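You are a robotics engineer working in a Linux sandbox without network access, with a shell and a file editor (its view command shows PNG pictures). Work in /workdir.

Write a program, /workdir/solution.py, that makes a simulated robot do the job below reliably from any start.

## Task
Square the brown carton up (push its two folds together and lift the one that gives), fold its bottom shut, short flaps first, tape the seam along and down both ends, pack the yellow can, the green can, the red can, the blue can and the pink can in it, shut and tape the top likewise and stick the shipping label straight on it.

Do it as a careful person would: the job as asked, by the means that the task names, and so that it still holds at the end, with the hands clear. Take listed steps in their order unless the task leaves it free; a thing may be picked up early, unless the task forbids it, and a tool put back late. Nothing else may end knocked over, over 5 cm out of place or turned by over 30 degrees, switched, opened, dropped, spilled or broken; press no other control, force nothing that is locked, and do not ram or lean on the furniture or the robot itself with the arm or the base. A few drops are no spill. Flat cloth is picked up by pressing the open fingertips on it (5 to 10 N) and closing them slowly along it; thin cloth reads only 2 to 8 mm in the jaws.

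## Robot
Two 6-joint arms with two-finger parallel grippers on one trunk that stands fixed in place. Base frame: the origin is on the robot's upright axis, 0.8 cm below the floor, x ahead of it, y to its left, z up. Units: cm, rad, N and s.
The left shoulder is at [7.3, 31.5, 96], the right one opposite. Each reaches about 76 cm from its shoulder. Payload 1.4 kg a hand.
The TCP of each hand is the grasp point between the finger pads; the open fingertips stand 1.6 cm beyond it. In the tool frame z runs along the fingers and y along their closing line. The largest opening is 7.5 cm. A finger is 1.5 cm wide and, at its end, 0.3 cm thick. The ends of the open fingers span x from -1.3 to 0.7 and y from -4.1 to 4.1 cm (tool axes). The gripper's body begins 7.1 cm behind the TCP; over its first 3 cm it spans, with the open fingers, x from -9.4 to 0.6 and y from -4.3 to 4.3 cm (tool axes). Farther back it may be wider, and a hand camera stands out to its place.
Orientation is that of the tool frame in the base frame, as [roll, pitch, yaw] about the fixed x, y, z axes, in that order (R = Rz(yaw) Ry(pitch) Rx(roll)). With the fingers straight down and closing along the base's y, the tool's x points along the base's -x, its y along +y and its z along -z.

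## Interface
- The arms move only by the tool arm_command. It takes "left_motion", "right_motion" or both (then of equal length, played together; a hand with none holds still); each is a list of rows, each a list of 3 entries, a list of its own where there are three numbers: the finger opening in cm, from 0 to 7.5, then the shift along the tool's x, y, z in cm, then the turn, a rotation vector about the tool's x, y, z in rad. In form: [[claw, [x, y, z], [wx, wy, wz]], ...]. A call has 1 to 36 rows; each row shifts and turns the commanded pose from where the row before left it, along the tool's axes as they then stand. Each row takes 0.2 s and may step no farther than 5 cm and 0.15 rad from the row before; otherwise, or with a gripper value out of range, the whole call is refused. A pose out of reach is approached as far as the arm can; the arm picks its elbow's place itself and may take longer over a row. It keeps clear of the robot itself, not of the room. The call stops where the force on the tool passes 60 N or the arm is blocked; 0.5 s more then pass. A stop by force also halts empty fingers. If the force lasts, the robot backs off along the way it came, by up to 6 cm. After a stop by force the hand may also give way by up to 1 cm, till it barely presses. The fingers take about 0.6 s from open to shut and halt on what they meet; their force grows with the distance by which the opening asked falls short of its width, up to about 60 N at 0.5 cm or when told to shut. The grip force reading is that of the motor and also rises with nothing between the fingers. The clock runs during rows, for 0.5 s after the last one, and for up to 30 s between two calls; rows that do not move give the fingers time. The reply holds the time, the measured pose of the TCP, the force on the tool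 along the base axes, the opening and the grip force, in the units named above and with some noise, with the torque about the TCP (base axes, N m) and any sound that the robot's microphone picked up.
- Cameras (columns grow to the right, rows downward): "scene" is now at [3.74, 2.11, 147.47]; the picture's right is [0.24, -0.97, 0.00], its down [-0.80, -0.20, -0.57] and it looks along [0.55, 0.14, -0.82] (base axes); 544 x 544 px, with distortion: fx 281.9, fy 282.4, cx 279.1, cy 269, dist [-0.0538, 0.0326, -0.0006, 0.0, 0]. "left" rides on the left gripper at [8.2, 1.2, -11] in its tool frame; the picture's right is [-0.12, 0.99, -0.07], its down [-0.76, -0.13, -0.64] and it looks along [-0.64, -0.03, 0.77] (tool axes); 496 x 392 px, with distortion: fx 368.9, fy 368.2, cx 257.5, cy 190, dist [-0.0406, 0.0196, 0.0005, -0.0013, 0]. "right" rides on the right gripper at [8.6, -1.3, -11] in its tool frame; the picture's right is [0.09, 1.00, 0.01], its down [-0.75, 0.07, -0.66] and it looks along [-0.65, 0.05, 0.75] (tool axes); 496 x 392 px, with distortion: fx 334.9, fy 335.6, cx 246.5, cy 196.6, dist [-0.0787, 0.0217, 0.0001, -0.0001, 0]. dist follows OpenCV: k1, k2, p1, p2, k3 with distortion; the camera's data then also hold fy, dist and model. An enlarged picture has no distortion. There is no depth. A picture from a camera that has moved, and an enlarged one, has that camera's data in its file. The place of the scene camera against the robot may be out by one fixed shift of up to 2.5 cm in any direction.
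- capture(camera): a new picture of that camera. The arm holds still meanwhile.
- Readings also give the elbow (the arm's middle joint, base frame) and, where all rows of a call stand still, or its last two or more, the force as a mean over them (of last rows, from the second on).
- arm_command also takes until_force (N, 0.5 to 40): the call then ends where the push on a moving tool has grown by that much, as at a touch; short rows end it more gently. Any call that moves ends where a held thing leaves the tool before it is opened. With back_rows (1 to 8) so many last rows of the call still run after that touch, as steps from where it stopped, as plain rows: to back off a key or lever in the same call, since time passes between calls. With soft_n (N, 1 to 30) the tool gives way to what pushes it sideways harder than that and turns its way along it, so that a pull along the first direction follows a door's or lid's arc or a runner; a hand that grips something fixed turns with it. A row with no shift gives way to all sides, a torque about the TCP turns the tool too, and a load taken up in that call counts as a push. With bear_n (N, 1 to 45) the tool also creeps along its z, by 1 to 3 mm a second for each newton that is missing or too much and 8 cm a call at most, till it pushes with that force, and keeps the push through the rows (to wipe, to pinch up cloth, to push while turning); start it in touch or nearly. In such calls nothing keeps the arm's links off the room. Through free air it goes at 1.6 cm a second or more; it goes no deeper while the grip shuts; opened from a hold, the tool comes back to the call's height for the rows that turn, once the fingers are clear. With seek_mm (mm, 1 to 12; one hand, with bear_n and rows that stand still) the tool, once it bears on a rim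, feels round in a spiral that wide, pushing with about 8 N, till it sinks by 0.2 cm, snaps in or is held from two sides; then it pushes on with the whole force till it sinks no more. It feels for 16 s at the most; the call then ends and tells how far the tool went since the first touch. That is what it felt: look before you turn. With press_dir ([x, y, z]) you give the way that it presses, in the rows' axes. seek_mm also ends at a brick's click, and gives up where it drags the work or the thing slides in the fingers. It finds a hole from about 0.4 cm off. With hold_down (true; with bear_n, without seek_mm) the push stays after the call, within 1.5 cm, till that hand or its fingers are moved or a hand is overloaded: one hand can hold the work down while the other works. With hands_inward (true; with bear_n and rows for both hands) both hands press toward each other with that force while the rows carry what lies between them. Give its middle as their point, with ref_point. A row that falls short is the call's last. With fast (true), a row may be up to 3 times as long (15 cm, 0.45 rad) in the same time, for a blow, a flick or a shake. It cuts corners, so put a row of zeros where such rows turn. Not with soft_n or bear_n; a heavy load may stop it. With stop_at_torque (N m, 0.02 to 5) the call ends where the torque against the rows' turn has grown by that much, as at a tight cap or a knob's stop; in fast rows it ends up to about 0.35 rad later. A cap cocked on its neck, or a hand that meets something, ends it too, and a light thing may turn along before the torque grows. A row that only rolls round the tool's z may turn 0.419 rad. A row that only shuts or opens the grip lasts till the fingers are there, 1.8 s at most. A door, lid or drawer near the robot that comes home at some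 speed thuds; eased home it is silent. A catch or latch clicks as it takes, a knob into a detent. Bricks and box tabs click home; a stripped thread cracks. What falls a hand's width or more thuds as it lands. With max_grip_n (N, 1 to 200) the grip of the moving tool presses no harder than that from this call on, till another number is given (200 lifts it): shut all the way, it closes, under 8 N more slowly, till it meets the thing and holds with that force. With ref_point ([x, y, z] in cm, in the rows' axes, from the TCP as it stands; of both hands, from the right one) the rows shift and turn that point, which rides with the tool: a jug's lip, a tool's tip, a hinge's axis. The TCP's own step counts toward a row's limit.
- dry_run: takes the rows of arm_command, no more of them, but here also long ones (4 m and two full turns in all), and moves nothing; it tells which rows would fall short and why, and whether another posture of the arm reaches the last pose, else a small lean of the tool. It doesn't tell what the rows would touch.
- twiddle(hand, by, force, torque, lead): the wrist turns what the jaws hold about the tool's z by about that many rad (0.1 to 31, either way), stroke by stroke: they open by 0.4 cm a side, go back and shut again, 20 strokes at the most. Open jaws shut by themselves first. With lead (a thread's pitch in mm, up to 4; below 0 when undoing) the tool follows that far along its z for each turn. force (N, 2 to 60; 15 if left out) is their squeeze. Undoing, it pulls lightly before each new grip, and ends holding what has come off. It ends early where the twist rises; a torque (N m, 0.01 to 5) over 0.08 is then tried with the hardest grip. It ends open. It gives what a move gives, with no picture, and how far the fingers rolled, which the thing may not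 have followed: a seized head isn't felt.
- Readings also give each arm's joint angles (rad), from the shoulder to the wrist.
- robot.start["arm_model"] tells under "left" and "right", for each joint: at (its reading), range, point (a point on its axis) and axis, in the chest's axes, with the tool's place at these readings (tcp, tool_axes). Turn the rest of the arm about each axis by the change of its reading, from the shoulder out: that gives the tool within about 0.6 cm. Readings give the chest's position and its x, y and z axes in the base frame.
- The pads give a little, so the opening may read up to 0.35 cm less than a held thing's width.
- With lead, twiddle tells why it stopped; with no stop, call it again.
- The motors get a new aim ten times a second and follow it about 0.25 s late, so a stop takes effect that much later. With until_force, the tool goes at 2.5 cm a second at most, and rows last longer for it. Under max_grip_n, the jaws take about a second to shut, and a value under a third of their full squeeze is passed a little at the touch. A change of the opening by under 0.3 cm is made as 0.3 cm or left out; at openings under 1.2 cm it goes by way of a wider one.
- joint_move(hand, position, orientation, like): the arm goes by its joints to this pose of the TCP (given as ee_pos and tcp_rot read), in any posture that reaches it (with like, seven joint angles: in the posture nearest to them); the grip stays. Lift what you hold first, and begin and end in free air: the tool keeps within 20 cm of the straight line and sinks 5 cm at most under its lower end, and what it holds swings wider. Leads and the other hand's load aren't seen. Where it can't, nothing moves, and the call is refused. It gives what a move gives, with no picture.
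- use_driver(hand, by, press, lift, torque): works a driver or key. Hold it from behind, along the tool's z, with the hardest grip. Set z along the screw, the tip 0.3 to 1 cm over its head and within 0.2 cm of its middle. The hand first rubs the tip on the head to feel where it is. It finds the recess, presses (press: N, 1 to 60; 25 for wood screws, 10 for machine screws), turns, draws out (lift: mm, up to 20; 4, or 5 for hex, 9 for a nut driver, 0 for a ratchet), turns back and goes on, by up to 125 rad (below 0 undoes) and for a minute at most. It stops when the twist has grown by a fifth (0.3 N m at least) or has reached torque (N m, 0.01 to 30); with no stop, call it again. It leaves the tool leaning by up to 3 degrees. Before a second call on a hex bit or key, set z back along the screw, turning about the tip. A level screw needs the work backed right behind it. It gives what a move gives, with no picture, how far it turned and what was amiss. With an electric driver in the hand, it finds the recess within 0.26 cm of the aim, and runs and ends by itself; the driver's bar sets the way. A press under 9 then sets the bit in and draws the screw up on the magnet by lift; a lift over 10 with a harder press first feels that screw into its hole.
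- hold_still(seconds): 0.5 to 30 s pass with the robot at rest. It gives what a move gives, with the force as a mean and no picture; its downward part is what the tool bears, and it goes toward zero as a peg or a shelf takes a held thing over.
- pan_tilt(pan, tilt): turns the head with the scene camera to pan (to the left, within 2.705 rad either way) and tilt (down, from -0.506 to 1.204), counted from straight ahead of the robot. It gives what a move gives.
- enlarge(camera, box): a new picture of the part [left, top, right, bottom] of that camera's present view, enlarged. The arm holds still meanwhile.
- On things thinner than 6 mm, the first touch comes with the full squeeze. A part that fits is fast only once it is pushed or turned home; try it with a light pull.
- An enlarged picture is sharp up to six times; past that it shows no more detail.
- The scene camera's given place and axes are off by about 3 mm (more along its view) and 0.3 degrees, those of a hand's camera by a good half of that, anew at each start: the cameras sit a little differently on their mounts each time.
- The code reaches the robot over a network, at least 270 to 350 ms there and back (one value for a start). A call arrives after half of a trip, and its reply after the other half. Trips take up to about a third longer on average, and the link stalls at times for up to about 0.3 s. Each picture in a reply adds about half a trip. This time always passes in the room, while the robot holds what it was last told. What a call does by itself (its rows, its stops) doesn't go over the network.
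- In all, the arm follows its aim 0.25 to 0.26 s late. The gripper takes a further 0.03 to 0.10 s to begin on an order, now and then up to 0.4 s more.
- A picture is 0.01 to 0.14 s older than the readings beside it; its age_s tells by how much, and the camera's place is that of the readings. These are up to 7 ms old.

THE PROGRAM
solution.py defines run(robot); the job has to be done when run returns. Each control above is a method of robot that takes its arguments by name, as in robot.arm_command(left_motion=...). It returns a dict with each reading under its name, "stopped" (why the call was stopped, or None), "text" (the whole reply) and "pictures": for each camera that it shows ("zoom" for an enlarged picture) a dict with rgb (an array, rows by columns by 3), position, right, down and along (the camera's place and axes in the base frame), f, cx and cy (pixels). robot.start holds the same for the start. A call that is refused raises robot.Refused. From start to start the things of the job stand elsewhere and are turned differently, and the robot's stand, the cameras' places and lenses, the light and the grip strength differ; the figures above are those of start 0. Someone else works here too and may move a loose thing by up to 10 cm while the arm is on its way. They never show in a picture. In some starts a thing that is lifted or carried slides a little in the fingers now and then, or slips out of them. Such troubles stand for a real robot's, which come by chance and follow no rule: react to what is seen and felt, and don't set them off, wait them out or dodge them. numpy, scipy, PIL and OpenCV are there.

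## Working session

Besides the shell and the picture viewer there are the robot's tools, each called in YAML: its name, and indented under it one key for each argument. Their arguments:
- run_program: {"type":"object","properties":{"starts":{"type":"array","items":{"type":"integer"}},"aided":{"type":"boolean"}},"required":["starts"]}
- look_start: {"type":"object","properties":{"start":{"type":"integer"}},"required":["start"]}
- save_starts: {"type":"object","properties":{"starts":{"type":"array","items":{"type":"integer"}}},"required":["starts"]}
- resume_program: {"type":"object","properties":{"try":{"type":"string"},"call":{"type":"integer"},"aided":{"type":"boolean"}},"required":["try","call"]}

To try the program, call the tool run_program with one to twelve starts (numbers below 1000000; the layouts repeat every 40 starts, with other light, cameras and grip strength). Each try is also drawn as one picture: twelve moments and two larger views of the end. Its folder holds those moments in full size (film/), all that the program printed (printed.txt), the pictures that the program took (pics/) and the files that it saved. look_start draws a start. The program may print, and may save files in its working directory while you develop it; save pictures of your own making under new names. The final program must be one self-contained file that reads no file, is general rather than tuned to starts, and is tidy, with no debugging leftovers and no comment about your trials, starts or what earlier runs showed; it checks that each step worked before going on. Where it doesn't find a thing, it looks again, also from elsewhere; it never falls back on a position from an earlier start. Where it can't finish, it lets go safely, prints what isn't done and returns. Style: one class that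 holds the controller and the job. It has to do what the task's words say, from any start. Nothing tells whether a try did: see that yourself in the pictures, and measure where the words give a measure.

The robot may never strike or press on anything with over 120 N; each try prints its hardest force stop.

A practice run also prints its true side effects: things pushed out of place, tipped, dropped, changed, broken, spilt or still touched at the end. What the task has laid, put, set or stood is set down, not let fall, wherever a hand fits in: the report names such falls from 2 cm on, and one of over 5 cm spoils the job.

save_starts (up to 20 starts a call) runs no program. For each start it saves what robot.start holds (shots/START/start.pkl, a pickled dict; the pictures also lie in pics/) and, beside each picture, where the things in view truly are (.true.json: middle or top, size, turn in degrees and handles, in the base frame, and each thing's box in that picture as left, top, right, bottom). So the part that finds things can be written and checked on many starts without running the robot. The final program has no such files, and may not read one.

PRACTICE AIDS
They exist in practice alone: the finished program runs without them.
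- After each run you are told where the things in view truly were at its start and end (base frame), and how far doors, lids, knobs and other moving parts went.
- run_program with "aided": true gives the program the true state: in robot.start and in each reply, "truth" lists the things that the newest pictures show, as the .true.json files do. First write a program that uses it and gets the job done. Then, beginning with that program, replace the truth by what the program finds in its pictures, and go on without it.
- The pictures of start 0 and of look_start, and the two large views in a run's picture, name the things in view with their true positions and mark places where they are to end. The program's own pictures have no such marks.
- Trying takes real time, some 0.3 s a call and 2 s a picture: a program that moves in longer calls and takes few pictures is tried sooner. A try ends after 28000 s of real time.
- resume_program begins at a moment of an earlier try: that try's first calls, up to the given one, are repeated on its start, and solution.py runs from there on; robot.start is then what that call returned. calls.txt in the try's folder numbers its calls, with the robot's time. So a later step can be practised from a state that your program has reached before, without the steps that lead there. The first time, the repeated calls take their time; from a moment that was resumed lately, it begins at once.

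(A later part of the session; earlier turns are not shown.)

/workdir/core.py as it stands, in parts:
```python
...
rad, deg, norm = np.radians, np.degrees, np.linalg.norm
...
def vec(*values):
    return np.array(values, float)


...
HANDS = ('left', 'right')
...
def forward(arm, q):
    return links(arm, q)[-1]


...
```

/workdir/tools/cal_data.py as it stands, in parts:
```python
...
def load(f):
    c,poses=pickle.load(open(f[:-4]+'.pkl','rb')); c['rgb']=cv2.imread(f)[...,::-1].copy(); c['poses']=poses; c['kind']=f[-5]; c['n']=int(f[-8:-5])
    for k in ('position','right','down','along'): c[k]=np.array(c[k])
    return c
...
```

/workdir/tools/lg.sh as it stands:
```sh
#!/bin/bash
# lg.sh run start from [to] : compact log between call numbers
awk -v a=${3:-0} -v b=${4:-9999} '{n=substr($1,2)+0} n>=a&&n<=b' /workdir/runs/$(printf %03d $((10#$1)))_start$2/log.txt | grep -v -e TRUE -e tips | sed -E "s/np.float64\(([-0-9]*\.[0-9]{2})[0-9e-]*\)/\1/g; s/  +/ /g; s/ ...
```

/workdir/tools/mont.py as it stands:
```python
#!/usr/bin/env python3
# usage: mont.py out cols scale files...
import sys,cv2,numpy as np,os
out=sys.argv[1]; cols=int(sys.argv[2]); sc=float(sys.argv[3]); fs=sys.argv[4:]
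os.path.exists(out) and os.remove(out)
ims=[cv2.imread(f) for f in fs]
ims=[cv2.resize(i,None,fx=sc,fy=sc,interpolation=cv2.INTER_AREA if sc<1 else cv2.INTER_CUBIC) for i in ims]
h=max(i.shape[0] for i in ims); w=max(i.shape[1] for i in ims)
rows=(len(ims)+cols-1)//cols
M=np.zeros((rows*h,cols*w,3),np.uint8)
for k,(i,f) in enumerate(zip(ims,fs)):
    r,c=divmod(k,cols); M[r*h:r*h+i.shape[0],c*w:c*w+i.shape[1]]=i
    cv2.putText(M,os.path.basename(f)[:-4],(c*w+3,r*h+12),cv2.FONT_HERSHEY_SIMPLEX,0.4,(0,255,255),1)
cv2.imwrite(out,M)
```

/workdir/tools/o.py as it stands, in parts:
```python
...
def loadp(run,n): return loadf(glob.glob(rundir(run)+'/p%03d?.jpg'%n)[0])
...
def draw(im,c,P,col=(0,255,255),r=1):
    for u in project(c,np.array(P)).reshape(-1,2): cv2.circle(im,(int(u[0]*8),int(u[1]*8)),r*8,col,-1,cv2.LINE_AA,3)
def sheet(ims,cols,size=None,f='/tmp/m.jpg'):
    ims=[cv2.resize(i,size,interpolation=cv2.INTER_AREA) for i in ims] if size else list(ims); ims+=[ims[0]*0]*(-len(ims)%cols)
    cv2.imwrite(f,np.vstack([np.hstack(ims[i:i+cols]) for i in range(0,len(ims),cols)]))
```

View /tmp/m.jpg

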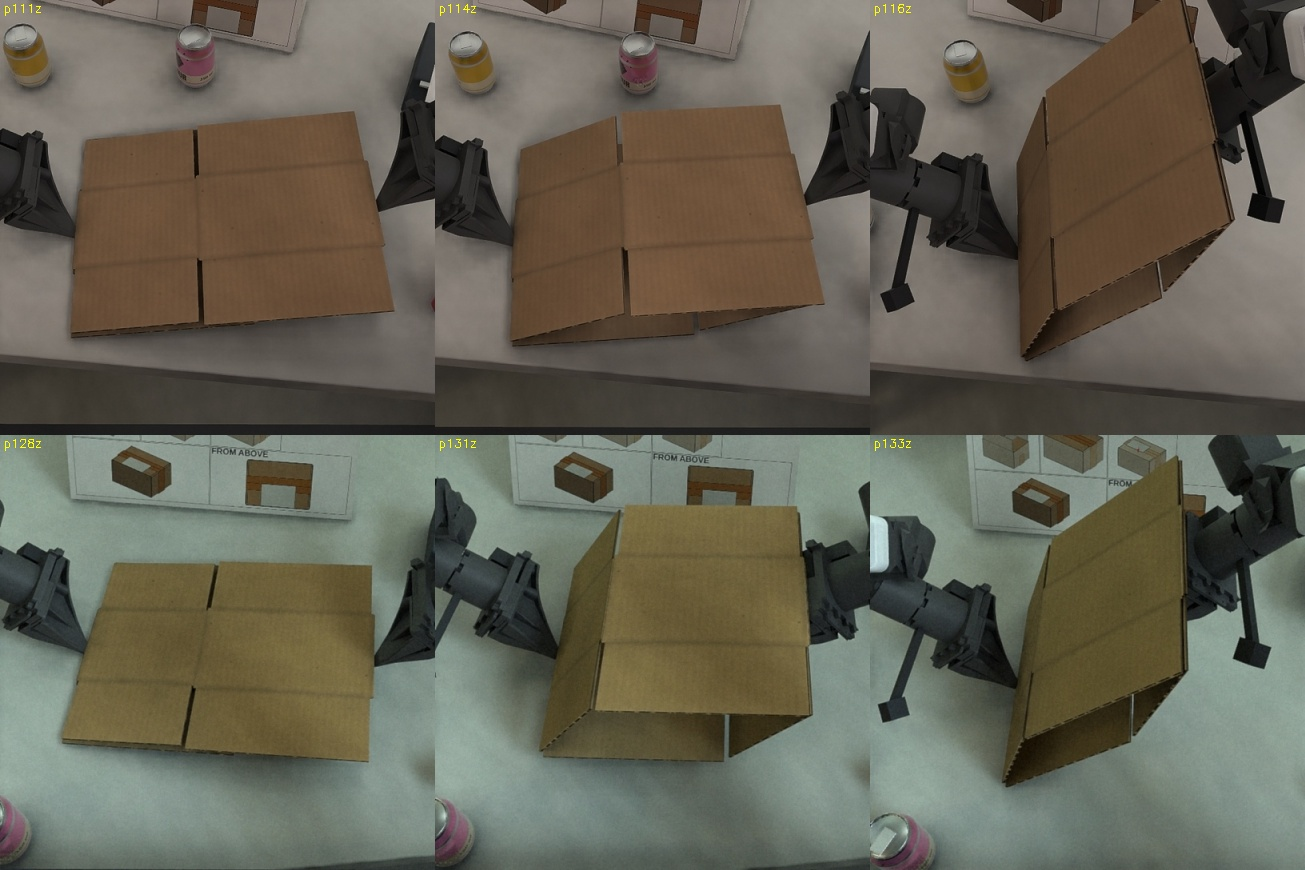

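```bash
cd /workdir; for a in "46 136" "54 145" "49 143" "53 130" "52 86"; do echo == $a; W=130 tools/lg.sh 85 $a | uniq -f1; done; for a in "43 128 185" "51 135 190" "55 128 185"; do echo == $a; W=130 tools/lg.sh 85 $a | grep carton | grep -v CP| uniq -f1; done
```

```text
== 46 136
[137] carton [39.7 -0.94 92.9] -72 58.8 [-0 -0.7 0.1 0.9]
[137] CP stood t 271.7
[140] carton [39.7 -0.94 92.9] -72 58.8 [-0 -0.7 0.1 0.9]
[148] carton [38.9 -0.11 92.9] -89 88.2 [-0.2 0.6 0.1 0.8]
[148] CP squaring the carton up t 294.4
[151] carton [38.9 -0.11 92.9] -89 88.2 [-0.2 0.6 0.1 0.8]
[161] carton [40.37 -0.38 92.9] -89 83.9 [-0.2 0.6 -1.2 -1.8]
[168] carton [40.59 -0.48 92.9] -91 87.4 [53.5 51.4 -1.5 -1.8]
[171] carton [40.69 -0.48 92.9] -91 87.4 [94.6 95.8 -1.5 -1.8]
[171] CP shorts t 346.6
[174] carton [40.69 -0.48 92.9] -91 87.4 [94.6 95.8 -1.5 -1.8]
[180] carton [41.32 -0.9 92.9] -16 87.4 [82.1 91.5 -0.1 -1.8]
[188] carton [43.17 3.85 92.9] -15 87.6 [82.1 81.7 -15.6 1.8]
[193] carton [43.17 6.01 92.9] -18 87.4 [88.7 81.4 7 -47.1]
[193] FAILED RuntimeError: the long flaps are not creased
[193] CP end t 397.8
== 54 145
[147] carton [38.91 -0.38 93.4] -75 59.1 [0.3 -1 0.7 5.5]
[155] carton [38.6 -0.05 93.4] -88 86.9 [-0.6 1 -0.6 3.2]
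[155] CP squaring the carton up t 304.9
[158] carton [38.6 -0.05 93.4] -88 86.9 [-0.6 1 -0.6 3.2]
[168] carton [37.25 -0.63 93.4] -88 81.7 [-0.6 1 -1.1 -1.8]
[175] carton [37.19 -0.64 93.4] -90 87.4 [53 51.8 -1.5 -1.8]
[178] carton [37.19 -0.64 93.4] -90 87.4 [91.3 91.6 -1.5 -1.8]
[178] CP shorts t 355.0
[181] carton [37.19 -0.64 93.4] -90 87.4 [91.3 91.6 -1.5 -1.8]
[187] carton [39.12 -0.9 93.4] -16 87.4 [87.7 86 -0.1 -1.7]
[195] carton [40.19 2.52 93.4] -17 88.7 [82.8 79.1 -18.6 5.8]
[200] carton [38.85 0.89 93.4] -18 86.8 [82.8 79.1 -11.2 -10.5]
[200] FAILED RuntimeError: the long flaps are not creased
[200] CP end t 405.3
== 49 143
[143] carton [40.27 -1.11 91.9] -72 61.3 [0 -1.1 0.1 2.4]
[143] CP stood t 278.0
[146] carton [40.27 -1.11 91.9] -72 61.3 [0 -1.1 0.1 2.4]
[154] carton [38.9 0.13 91.9] -89 88.5 [0.4 0.9 -0.9 2.3]
[154] CP squaring the carton up t 300.6
[157] carton [38.9 0.13 91.9] -89 88.5 [0.4 0.9 -0.9 2.3]
[167] carton [39.29 0.16 91.9] -89 85.7 [0.4 0.9 -1.2 -1.7]
[171] carton [40.18 0.17 91.9] -91 87.0 [50.8 54.2 -1 -1.7]
[174] carton [40.88 0.03 91.9] -91 86.7 [63.3 48.6 -1.4 -1.7]
[177] carton [41.38 -0.1 91.9] -91 87.2 [63.3 48.6 -1.5 -1.7]
[180] carton [41.79 -0.18 91.9] -91 87.4 [73 89.9 -1.5 -1.8]
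[180] FAILED RuntimeError: the short flaps do not stay down
[180] CP end t 365.9
== 53 130
[134] carton [39.78 -1.53 92.6] -72 61.9 [0 -0.8 0.1 2.1]
[134] CP stood t 262.3
[137] carton [39.78 -1.53 92.6] -72 61.9 [0 -0.8 0.1 2.1]
[145] carton [38.7 -0.45 92.6] -87 85.1 [-0.4 0.3 0.1 2]
[156] carton [38.2 -0.41 92.6] -87 85.4 [-0.9 0.8 -1 1.7]
[167] carton [38.1 -0.49 92.6] -85 83.6 [-0.9 0.4 -1.4 1]
[178] carton [38.6 -0.33 92.6] -86 84.3 [-0.7 0.6 -1.4 -0.3]
[178] FAILED RuntimeError: the carton does not stay square
[178] CP end t 339.4
== 52 86
[86] CP finding the things t 155.9
[86] place [40 8 73.8] -97.0 {'leaflet': 1.8, 'gun roll': 1.9, 'yellow': -0.4, 'blue': -1.8, 'pink': -1.7}
[90] gripped | l [54.5 35.5 78.7] lag [-0.2 -0.2 -0.3] F [-1 0 2] w 5.34
[98] gripped | l [30.1 30.2 78.8] lag [-0.3 0 -0.2] F [-0 -0 2] w 5.38
[99] STOP stopped in row 4 (left hand): the held thing left the tool; the commanded pose is now the measured one
[99] FAILED RuntimeError: a move failed: stopped in row 4 (left hand): the held thing left the tool; the commanded pose is now the
[99] CP end t 186.2
== 43 128 185
[130] carton [38.42 4.37 74.1] -102 53.9 [0 0 0 0]
[137] carton [37.76 -0.79 92.7] -72 57.6 [0 -0.8 0.1 4.1]
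[148] carton [38.8 0.12 92.7] -89 88.4 [-0.4 0.3 -0.5 3.1]
[161] carton [38.78 -0.27 92.7] -89 84.7 [-0.4 0.3 -1.4 -1.7]
[165] carton [38.79 -0.24 92.7] -90 87.4 [53.6 53.6 -1.5 -1.9]
[168] carton [38.79 -0.24 92.7] -90 87.4 [91.7 93.2 -1.5 -1.9]
[177] carton [40.35 -0.94 92.7] -17 87.4 [84.2 80.8 -0.1 -1.8]
[185] carton [40.45 -0.64 92.7] -17 87.4 [89.2 87.9 47.8 1.6]
== 51 135 190
[136] carton [39.43 1.79 73] -89 54.2 [0 0 0 0]
[143] carton [38.03 -0.79 91.6] -72 56.8 [0 -0.8 0.1 3.7]
[154] carton [38.7 0.04 91.6] -88 86.8 [-0.1 -0.1 -0.4 3]
[167] carton [38.39 -0.12 91.6] -89 86.6 [-0.1 -0.1 -1.2 -1.4]
[171] carton [38.4 -0.11 91.6] -89 87.4 [53.9 54.4 -1.5 -1.6]
[174] carton [38.4 -0.31 91.6] -89 87.4 [81.6 91.8 -1.5 -1.6]
[177] carton [38.3 -0.51 91.6] -89 87.4 [97.8 98.6 -1.5 -1.6]
[186] carton [40.45 -1.04 91.6] -17 87.4 [96.5 97 0.1 -1.6]
== 55 128 185
[134] carton [37.49 -0.73 93.2] -74 57.7 [0 -0.7 0.1 3.6]
[145] carton [38.8 -0.16 93.2] -90 88.8 [-0.4 0.6 -0.7 3.1]
[158] carton [38.48 -0.19 93.2] -90 86.3 [-0.4 0.6 -1.1 -1.6]
[162] carton [38.59 -0.28 93.2] -91 87.4 [53.8 52.6 -1.4 -1.6]
[165] carton [38.58 -0.31 93.2] -92 87.4 [82.7 92.8 -1.4 -1.6]
[168] carton [38.56 -0.34 93.2] -93 87.4 [97.8 98.5 -1.4 -1.6]
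[177] carton [40.02 -0.9 93.2] -16 87.4 [95.6 96.3 -0.2 -1.6]
[185] carton [40.37 -0.09 93.2] -18 87.4 [93.2 94.2 47.8 1.7]
```

```bash
cd /workdir; for a in "51 365" "43 352 402" "55 375 420"; do echo == $a; W=150 tools/lg.sh 85 $a | uniq -f1; done; rm -f /tmp/m.jpg; cd runs; python3 ../tools/mont.py /tmp/m.jpg 3 0.8 085_start49/p171z.jpg 085_start49/p174z.jpg 085_start55/p162z.jpg
```

```text
== 51 365
[374] carton [38.82 5.3 84.4] -2 87.4 [-0.9 -1 -2.2 -1.2] 
[376] near | l [50.8 5.4 87.1] lag [3.1 -0.1 0.1] F [-6 0 3] w 4.03 | r [33.5 7.9 89.1] lag [0.4 2.9 5.9] F [8 4 -30] w 1.42
[378] carton [42.84 7 84.4] -12 87.4 [13.3 10.5 -2.2 -1.2] 
[380] far | l [46.1 6.6 83.1] lag [0.5 -0.3 -0.1] F [0 0 -3] w 3.96 | r [33.7 8.1 89.1] lag [0.6 3.1 5.9] F [6 3 -29] w 1.45
[383] carton [43.04 7.2 84.4] -12 87.4 [13.6 54.8 -2.2 -1.2] 
[384] bridge [0.48 4.47 -1.93]
[387] carton [44.17 5.88 84.4] -13 87.4 [102.48 103.9 -2.2 -3] 
[387] CP shorts t 798.9
[388] STOP stopped in row 8 (right hand): the held thing left the tool; the commanded pose is now the measured one
[391] right | l [45.1 7.2 82.8] lag [1.2 -4.1 -0] F [2 7 -12] w 7.46 | r [49.5 2.2 86.9] lag [-0.4 0.3 2.3] F [3 3 -11] w 0.0
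[396] carton [43.85 3.5 84.4] -12 87.5 [90 87.1 4.4 -1.9] 
[398] TEXT left hand out of reach, approached as far as the arm can: row 9 (row 9: the arm would meet the other arm; short by 0.4 cm and 0.0 rad)
[400] FAILED RuntimeError: a move failed: out of reach
[400] CP end t 829.7
== 43 352 402
[352] carton [36.75 8.99 85.5] -19 87.4 [-1.5 -0.5 0.6 -0.4] 
[352] CP packing the cans t 720.2
[355] carton [36.75 8.99 85.5] -19 87.4 [-1.5 -0.5 0.6 -0.4] 
[361] carton [38.59 5.3 85.5] -1 87.4 [-1.5 -0.5 0.6 1] 
[361] CP turned t 735.2
[364] carton [38.59 5.3 85.5] -1 87.4 [-1.5 -0.5 0.6 1] 
[374] carton [38.49 5.3 85.5] -1 87.4 [-1.5 -0.5 -1.2 -1.2] 
[376] near | l [47.6 5.7 87.5] lag [0.3 0.1 -0.6] F [-1 0 3] w 3.98 | r [32.8 4.8 84.3] lag [-0.1 -0.1 -0.5] F [-2 -0 -15] w 0.0
[378] carton [38.26 5.29 85.5] 0 87.4 [97.9 1.4 -1.2 -1.2] 
[380] far | l [41.2 5.7 84.6] lag [0.4 -0.1 -0.2] F [-0 -0 -3] w 3.95 | r [32.8 4.8 84.3] lag [-0 -0.1 -0.5] F [-2 -0 -15] w 0.0
[383] carton [38.26 5.29 85.5] 0 87.4 [98 51.2 -1.2 -1.2] 
[384] bridge [0.55 4.33 -1.24]
[387] carton [38.26 5.29 85.5] 0 87.4 [98 97.1 -1.2 -1.2] 
[387] CP shorts t 792.3
[390] right | l [38.8 9.6 84.2] lag [0.6 0.2 -0.3] F [1 -0 -16] w 7.46 | r [44.7 0.1 90.3] lag [-0 -2.6 4.6] F [7 18 -23] w 2.1
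[395] carton [39.42 9.39 85.5] 1 87.4 [59.7 87.6 9.4 -1.2] 
[397] left | l [44.3 10.2 85.3] lag [-0.6 -0.6 -0.4] F [-0 2 -2] w 0.0 | r [46 3 90.3] lag [1.2 0.3 4.7] F [3 7 -28] w 1.36
[400] carton [39.42 9.39 85.5] 1 87.4 [59.4 87.6 9.3 -0.2] 
[402] carton [39.42 9.39 85.5] 1 87.4 [59.3 87.6 9.3 -0.2] 
== 55 375 420
[375] near | l [47.8 5.4 88] lag [0.3 0.3 -0.6] F [-1 0 3] w 3.96 | r [32.8 4.6 84.6] lag [-0.2 0 -0.4] F [-1 1 -17] w 0.0
[377] carton [38.59 4.8 86] -1 87.4 [102.3 1.4 -1.7 -1.2] 
[379] far | l [41.3 5.2 84.7] lag [0 -0.1 -0.2] F [1 0 -3] w 3.95 | r [32.8 4.6 84.6] lag [-0.2 0 -0.4] F [-1 1 -17] w 0.0
[382] carton [38.59 4.8 86] -1 87.4 [102.4 53.7 -1.7 -1.2] 
[383] bridge [0.25 4.51 -1.69]
[386] carton [38.59 4.8 86] -1 87.4 [102.5 101.8 -1.7 -1.2] 
[386] CP shorts t 793.2
[389] right | l [38.9 9.4 84.3] lag [0.2 0.4 -0.3] F [3 -0 -17] w 7.47 | r [45.6 3.1 86.1] lag [0.5 1 -0.1] F [-1 -3 -4] w 0.0
[394] carton [38.79 4.8 86] -1 87.4 [90 90 90.3 -1.2] 
[396] left | l [44.2 6.4 86.1] lag [-0.1 0.4 -0.1] F [1 -1 -7] w 0.0 | r [45.4 2.9 85.8] lag [0.3 0.8 -0.3] F [-0 -2 -13] w 0.0
[399] carton [38.69 4.8 86] -1 87.4 [90 90 90.3 48.4] 
[402] CP folding the top shut t 834.2
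[411] carton [39.56 0.79 86] -16 87.4 [90 90 90.3 90.3] 
[415] roll [11.5 -6 8 -6] at [11.86 0.3 -6.01] F [-6 -1 1] lean 9 rips 0
[416] TEXT heard: snap, rip, rip
[416] roll [11.86 -1.5 14 -4.5 1] at [11.99 0.85 -0.97] F [-4 -1 0] lean 14 rips 2
[417] roll [11.99 -1.1 14 -4.5 0.7] at [11.93 0.81 -0.84] F [-5 -2 2] lean 14 rips 0
[418] roll [11.99 -0.75 14 -4.5 0.7] at [11.94 0.79 -0.55] F [-5 -2 2] lean 14 rips 0
[419] roll [11.99 -0.4 14 -4.5 0.7] at [11.91 0.78 -0.2] F [-5 -1 2] lean 14 rips 0
[420] roll [11.99 -0.05 14 -4.5 0.7] at [11.91 0.76 0.06] F [-5 -2 2] lean 14 rips 0
```

View /tmp/m.jpg

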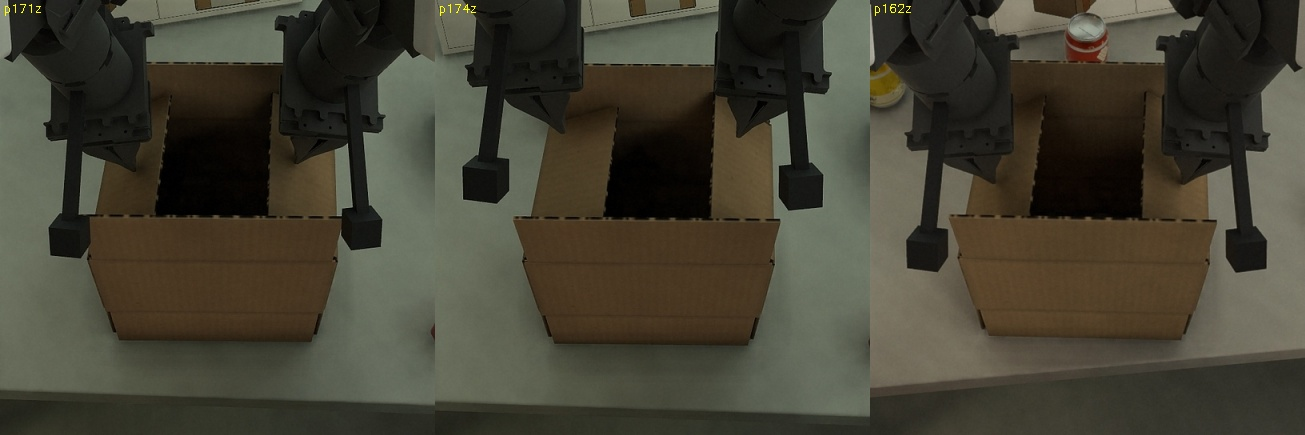

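```bash
cd /workdir; rm -f /tmp/m.jpg; cat > /tmp/a.py <<'E'
import sys; sys.path.insert(0,"/workdir/tools"); from o import *
ims=[]
for r,n in (('085_start51',374),('085_start51',378),('085_start43',387),('085_start43',391),('084_start46',360),('084_start46',364)):
    c=loadp(r,n); im=c['rgb'][...,::-1].copy(); st=c['state']; p,A=st['carton']
    draw(im,c,p+np.array([(x,y,z) for x in (-10.6,10.6) for y in (-7.2,0,7.2) for z in (0,7.2)])@A.T,(0,0,255),2)
    for h in HANDS:
        t,B=forward(st['arm'][h],c['q'][h]); w=c['w'][h]/2; draw(im,c,[t+B@vec(0,y,1.9) for y in (-w,w)],r=2)
    ims.append(cv2.convertScaleAbs(im,alpha=1.4))
sheet(ims,3,(480,480))
E
python3 /tmp/a.py; W=250 grep "^\[374\]    carton" runs/085_start51/log.txt
```

```text
[374]    carton [38.82  5.3  84.4 ] -2 87.4 [-0.9 -1.  -2.2 -1.2] ('y', [6.6, -2.3], 0) ('g', [-0.2, -2.6], 0) ('r', [-7.5, -2.8], 0) ('b', [3.3, 3.5], 0) ('p', [-4.9, 3.7], 0)
```

View /tmp/m.jpg

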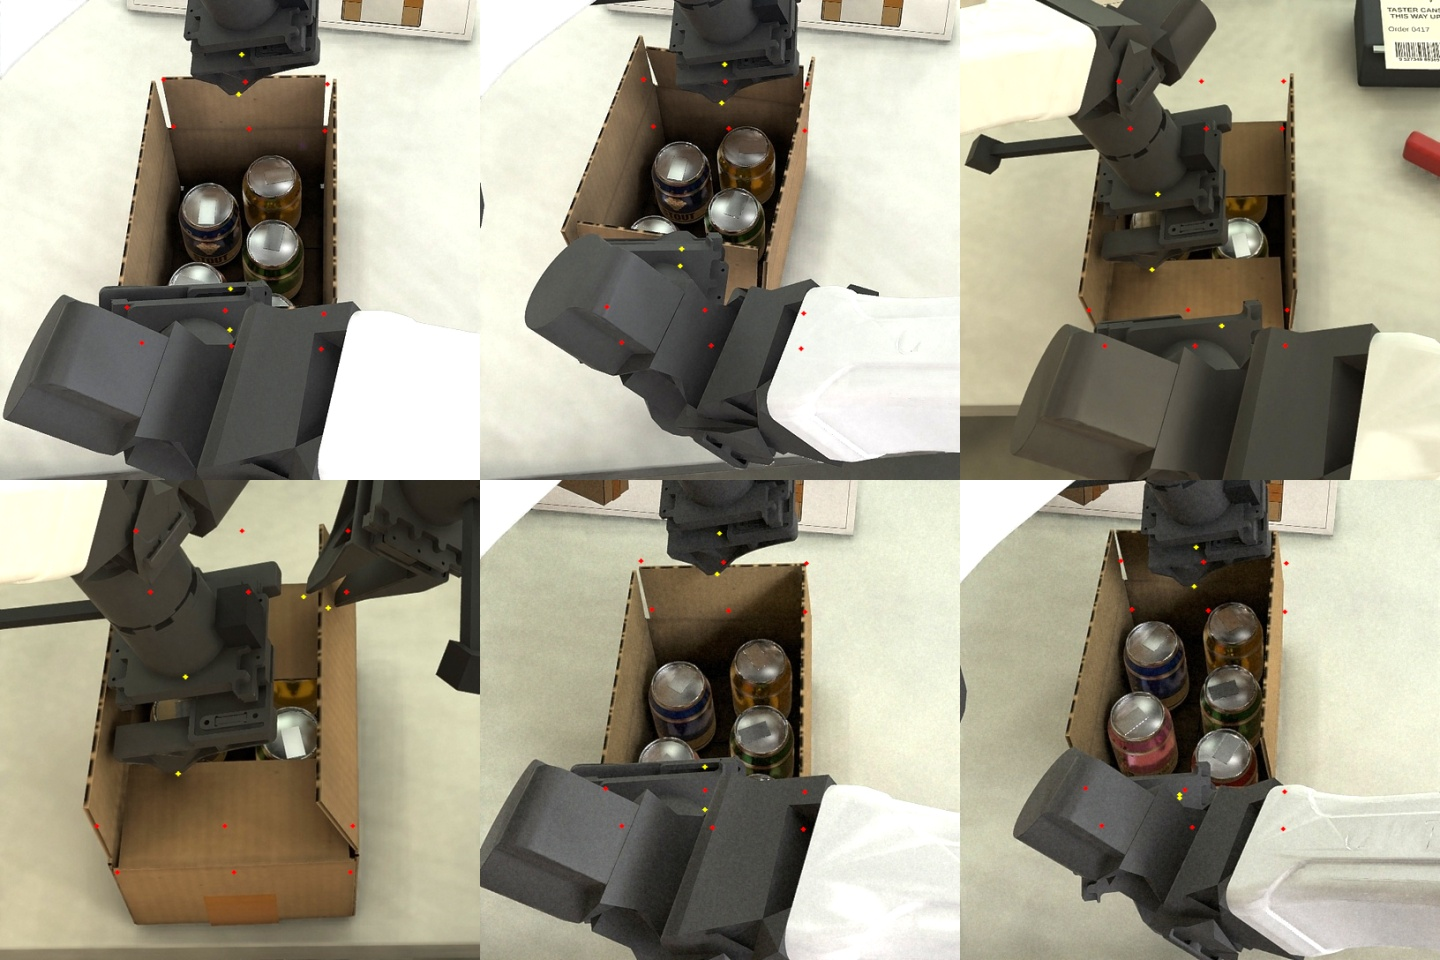

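```bash
cd /workdir; for n in 43 51 55; do echo == $n; W=100 tools/lg.sh 85 $n | grep -E "\] roll |heard" | awk '{a[NR]=$0} END{for(i=1;i<=NR;i++) if (a[i] !~ /rips 0/ || a[i+1] !~ /rips 0/ || a[i] ~ /14\] at|-5.5\]|-2.5 0.7/ || a[i+1] ~ /14\] at/) print a[i]}' | head -$([ $n = 43 ] && echo 15 || echo 40); done; cat > tools/jumps.py <<'E'
import json,glob,sys,numpy as np
for d in sorted(glob.glob(f'/workdir/runs/{sys.argv[1]}_*')):
    last={}; out=[]
    for f in sorted(glob.glob(d+'/truth_*.json')):
        for t in json.load(open(f)):
            k=t['name']
            if k in('label feeder','red tape gun','leaflet') or k.endswith(' can') or k=='brown carton':
                p=np.array(t['centre'])
                if k in last and 2<np.linalg.norm(p-last[k][1])<11 and abs(p[2]-last[k][1][2])<.3 and (k!='brown carton' or last[k][2]==0): out.append(f"{k} {last[k][0]}-{f[-8:-5]} {np.linalg.norm(p-last[k][1]):.0f}")
                last[k]=(f[-8:-5],p,k in last and (last[k][2] or np.linalg.norm(p-last[k][1])>1))
    print(d[-7:],out)
E
python3 tools/jumps.py 085 | cut -c1-200
```

```text
== 43
[203] roll [11.5 -6 8 -6] at [11.96 -0.2 -5.79] F [-6 2 -2] lean 8 rips 0
[204] roll [11.96 -1.5 14 -4.5 1] at [12.13 0.25 -1.3] F [-4 -0 0] lean 14 rips 2
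[207] roll [12.13 -0.4 14 -4.5 0.7] at [11.91 0.12 0.17] F [-4 1 -1] lean 14 rips 0
[208] roll [12.13 -0.05 14 -4.5 0.7] at [11.58 0.3 0.6] F [-4 1 -1] lean 14 rips 1
[209] roll [12.13 0.3 14 -2.5 0.7] at [11.43 0.32 1.09] F [-1 1 -2] lean 13 rips 0
[210] roll [12.13 0.65 14 -2.5 0.7] at [11.3 0.34 1.17] F [-2 0 -1] lean 13 rips 0
[211] roll [12.13 1 14 -2.5 0.7] at [10.4 0.27 1.36] F [-1 0 -1] lean 12 rips 0
[212] roll [10.93 1.46 14] at [10.51 0.09 1.46] F [0 0 -1] lean 13 rips 0
[213] roll [10.93 1.36 14 0 -5.5] at [10.53 -0.13 1.22] F [0 0 -6] lean 13 rips 0
[214] roll [6.63 1.46 3 -1 -6] at [6.19 -0.34 1.24] F [-1 1 -6] lean 2 rips 1
[219] roll [-9.5 1.24 43 -1 -4.5] at [-9.91 0.15 1.13] F [-2 -2 -2] lean 42 rips 7
[222] roll [-12.28 -0.57 54 4 -1] at [-11.26 -1.15 -0.74] F [3 1 -1] lean 55 rips 0
[223] roll [-11.26 -5.07 54 4.5 -1.5] at [-11.2 -0.15 -5.29] F [5 0 -2] lean 54 rips 1
[224] TEXT heard: snap
[225] roll [-14.7 7 30] at [-14.78 0.41 7.2] F [-0 -1 1] lean 30 rips 0
== 51
[212] roll [11.5 -6 8 -6] at [11.39 -0.07 -5.96] F [-6 1 -1] lean 8 rips 0
[213] roll [11.39 -1.5 14 -4.5 1] at [11.5 0.19 -1.33] F [-4 0 -0] lean 14 rips 1
[214] roll [11.5 -1.1 14 -4.5 0.7] at [11.46 0.15 -0.94] F [-4 -0 0] lean 14 rips 1
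[220] roll [11.5 1 14 -2.5 0.7] at [10.87 0.36 1.55] F [-2 0 -1] lean 14 rips 0
[221] roll [11.5 1.35 14 -2.5 0.7] at [9.94 0.38 1.84] F [-1 0 -1] lean 12 rips 0
[222] roll [10.3 1.94 14] at [10.11 0.02 1.93] F [0 0 -1] lean 13 rips 0
[223] roll [10.3 1.83 14 0 -5.5] at [10.06 0.04 1.64] F [0 -0 -6] lean 13 rips 1
[224] roll [6 1.93 3 -1 -6] at [5.76 -0.08 1.73] F [-1 -0 -6] lean 3 rips 1
[229] roll [-9.5 1.73 43 -1 -4.5] at [-9.84 0.36 1.65] F [-2 -2 -3] lean 42 rips 6
[233] roll [-12.22 -0.05 54 4 -1] at [-11.86 -0.76 -0.71] F [4 0 -0] lean 54 rips 0
[234] roll [-11.86 -4.55 54 4.5 -1.5] at [-11.91 -0.33 -5.21] F [5 0 -1] lean 54 rips 1
[235] TEXT heard: snap
[236] roll [-15.41 7 30] at [-15.4 0.28 6.92] F [-1 -2 2] lean 30 rips 0
== 55
[203] roll [11.5 -6 8 -6] at [11.64 -0.2 -6.02] F [-6 0 -0] lean 8 rips 0
[204] roll [11.64 -1.5 14 -4.5 1] at [11.81 0.18 -1.3] F [-5 -0 1] lean 14 rips 3
[210] roll [11.81 0.65 14 -2.5 0.7] at [11.4 0.35 1.26] F [-2 0 0] lean 14 rips 0
[211] roll [11.81 1 14 -2.5 0.7] at [11.17 0.31 1.53] F [-2 0 0] lean 14 rips 0
[212] roll [11.81 1.35 14 -2.5 0.7] at [10.06 0.4 1.9] F [-1 0 -1] lean 12 rips 0
[213] roll [10.61 2 14] at [10.18 0.04 1.96] F [0 -0 0] lean 13 rips 0
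[214] roll [10.61 1.86 14 0 -5.5] at [10.21 -0.08 1.71] F [0 0 -5] lean 13 rips 1
[215] roll [6.31 1.96 3 -1 -6] at [5.71 0.12 1.83] F [-1 -1 -5] lean 2 rips 1
[220] roll [-9.5 1.83 43 -1 -4.5] at [-10.17 0.07 1.56] F [-0 0 -5] lean 42 rips 7
[223] roll [-12.14 -0.14 54 4 -1] at [-11.75 -0.59 -0.4] F [4 1 -1] lean 54 rips 0
[224] roll [-11.75 -4.64 54 4.5 -1.5] at [-11.78 -0.11 -5.04] F [4 -0 -1] lean 54 rips 1
[225] TEXT heard: snap
[415] roll [11.5 -6 8 -6] at [11.86 0.3 -6.01] F [-6 -1 1] lean 9 rips 0
[416] TEXT heard: snap, rip, rip
[416] roll [11.86 -1.5 14 -4.5 1] at [11.99 0.85 -0.97] F [-4 -1 0] lean 14 rips 2
[423] roll [11.99 1 14 -2.5 0.7] at [11.09 0.75 1.61] F [-1 0 -1] lean 13 rips 0
[424] roll [11.99 1.35 14 -2.5 0.7] at [10.45 0.68 1.78] F [-1 0 -1] lean 12 rips 0
[425] roll [10.79 1.88 14] at [10.38 0.26 1.82] F [0 0 -1] lean 13 rips 0
[426] roll [10.79 1.72 14 0 -5.5] at [10.32 0.16 1.61] F [0 0 -5] lean 13 rips 1
[427] roll [6.49 1.82 3 -1 -6] at [6.23 0.24 1.64] F [-1 -1 -5] lean 3 rips 1
[432] roll [-9.5 1.64 43 -1 -4.5] at [-9.95 0.45 1.44] F [-2 -2 -3] lean 42 rips 7
[436] roll [-12.46 -0.26 54 4 -1] at [-11.73 -0.71 -0.71] F [2 -1 1] lean 55 rips 0
[437] roll [-11.73 -4.76 54 4.5 -1.5] at [-11.75 -0.13 -5.26] F [3 -1 0] lean 54 rips 1
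[438] TEXT heard: snap, rip, snap
[438] roll [-12.25 -5.56 28 5] at [-12.19 1.12 -4.68] F [5 -0 -1] lean 29 rips 1
[439] roll [-15.25 7 30] at [-15.35 0.59 6.98] F [-1 -3 3] lean 29 rips 0
start41 ['red can 097-105 7', 'brown carton 115-120 11']
start43 ['pink can 086-088 5', 'pink can 090-099 4', 'brown carton 108-113 5', 'red can 293-301 4', 'blue can 316-324 9', 'yellow can 355-361 4', 'green can 355-361 5', 'red can 355-361 7', 'blue can 
start44 ['brown carton 098-103 4']
start46 ['yellow can 088-096 10', 'brown carton 105-110 7']
start49 ['pink can 088-096 9', 'brown carton 114-119 11']
start51 ['yellow can 266-269 5', 'green can 286-294 8', 'yellow can 355-361 3', 'green can 355-361 4', 'red can 355-361 6', 'blue can 355-361 2', 'pink can 355-361 4', 'yellow can 374-378 3', 'green c
start52 ['yellow can 088-096 9']
start53 ['brown carton 089-094 9']
start54 ['yellow can 088-096 6', 'brown carton 115-120 5']
start55 ['brown carton 105-110 10', 'green can 272-274 5', 'yellow can 354-360 2', 'green can 354-360 4', 'red can 354-360 6', 'pink can 354-360 4', 'yellow can 401-407 6', 'green can 401-407 4', 'red
```

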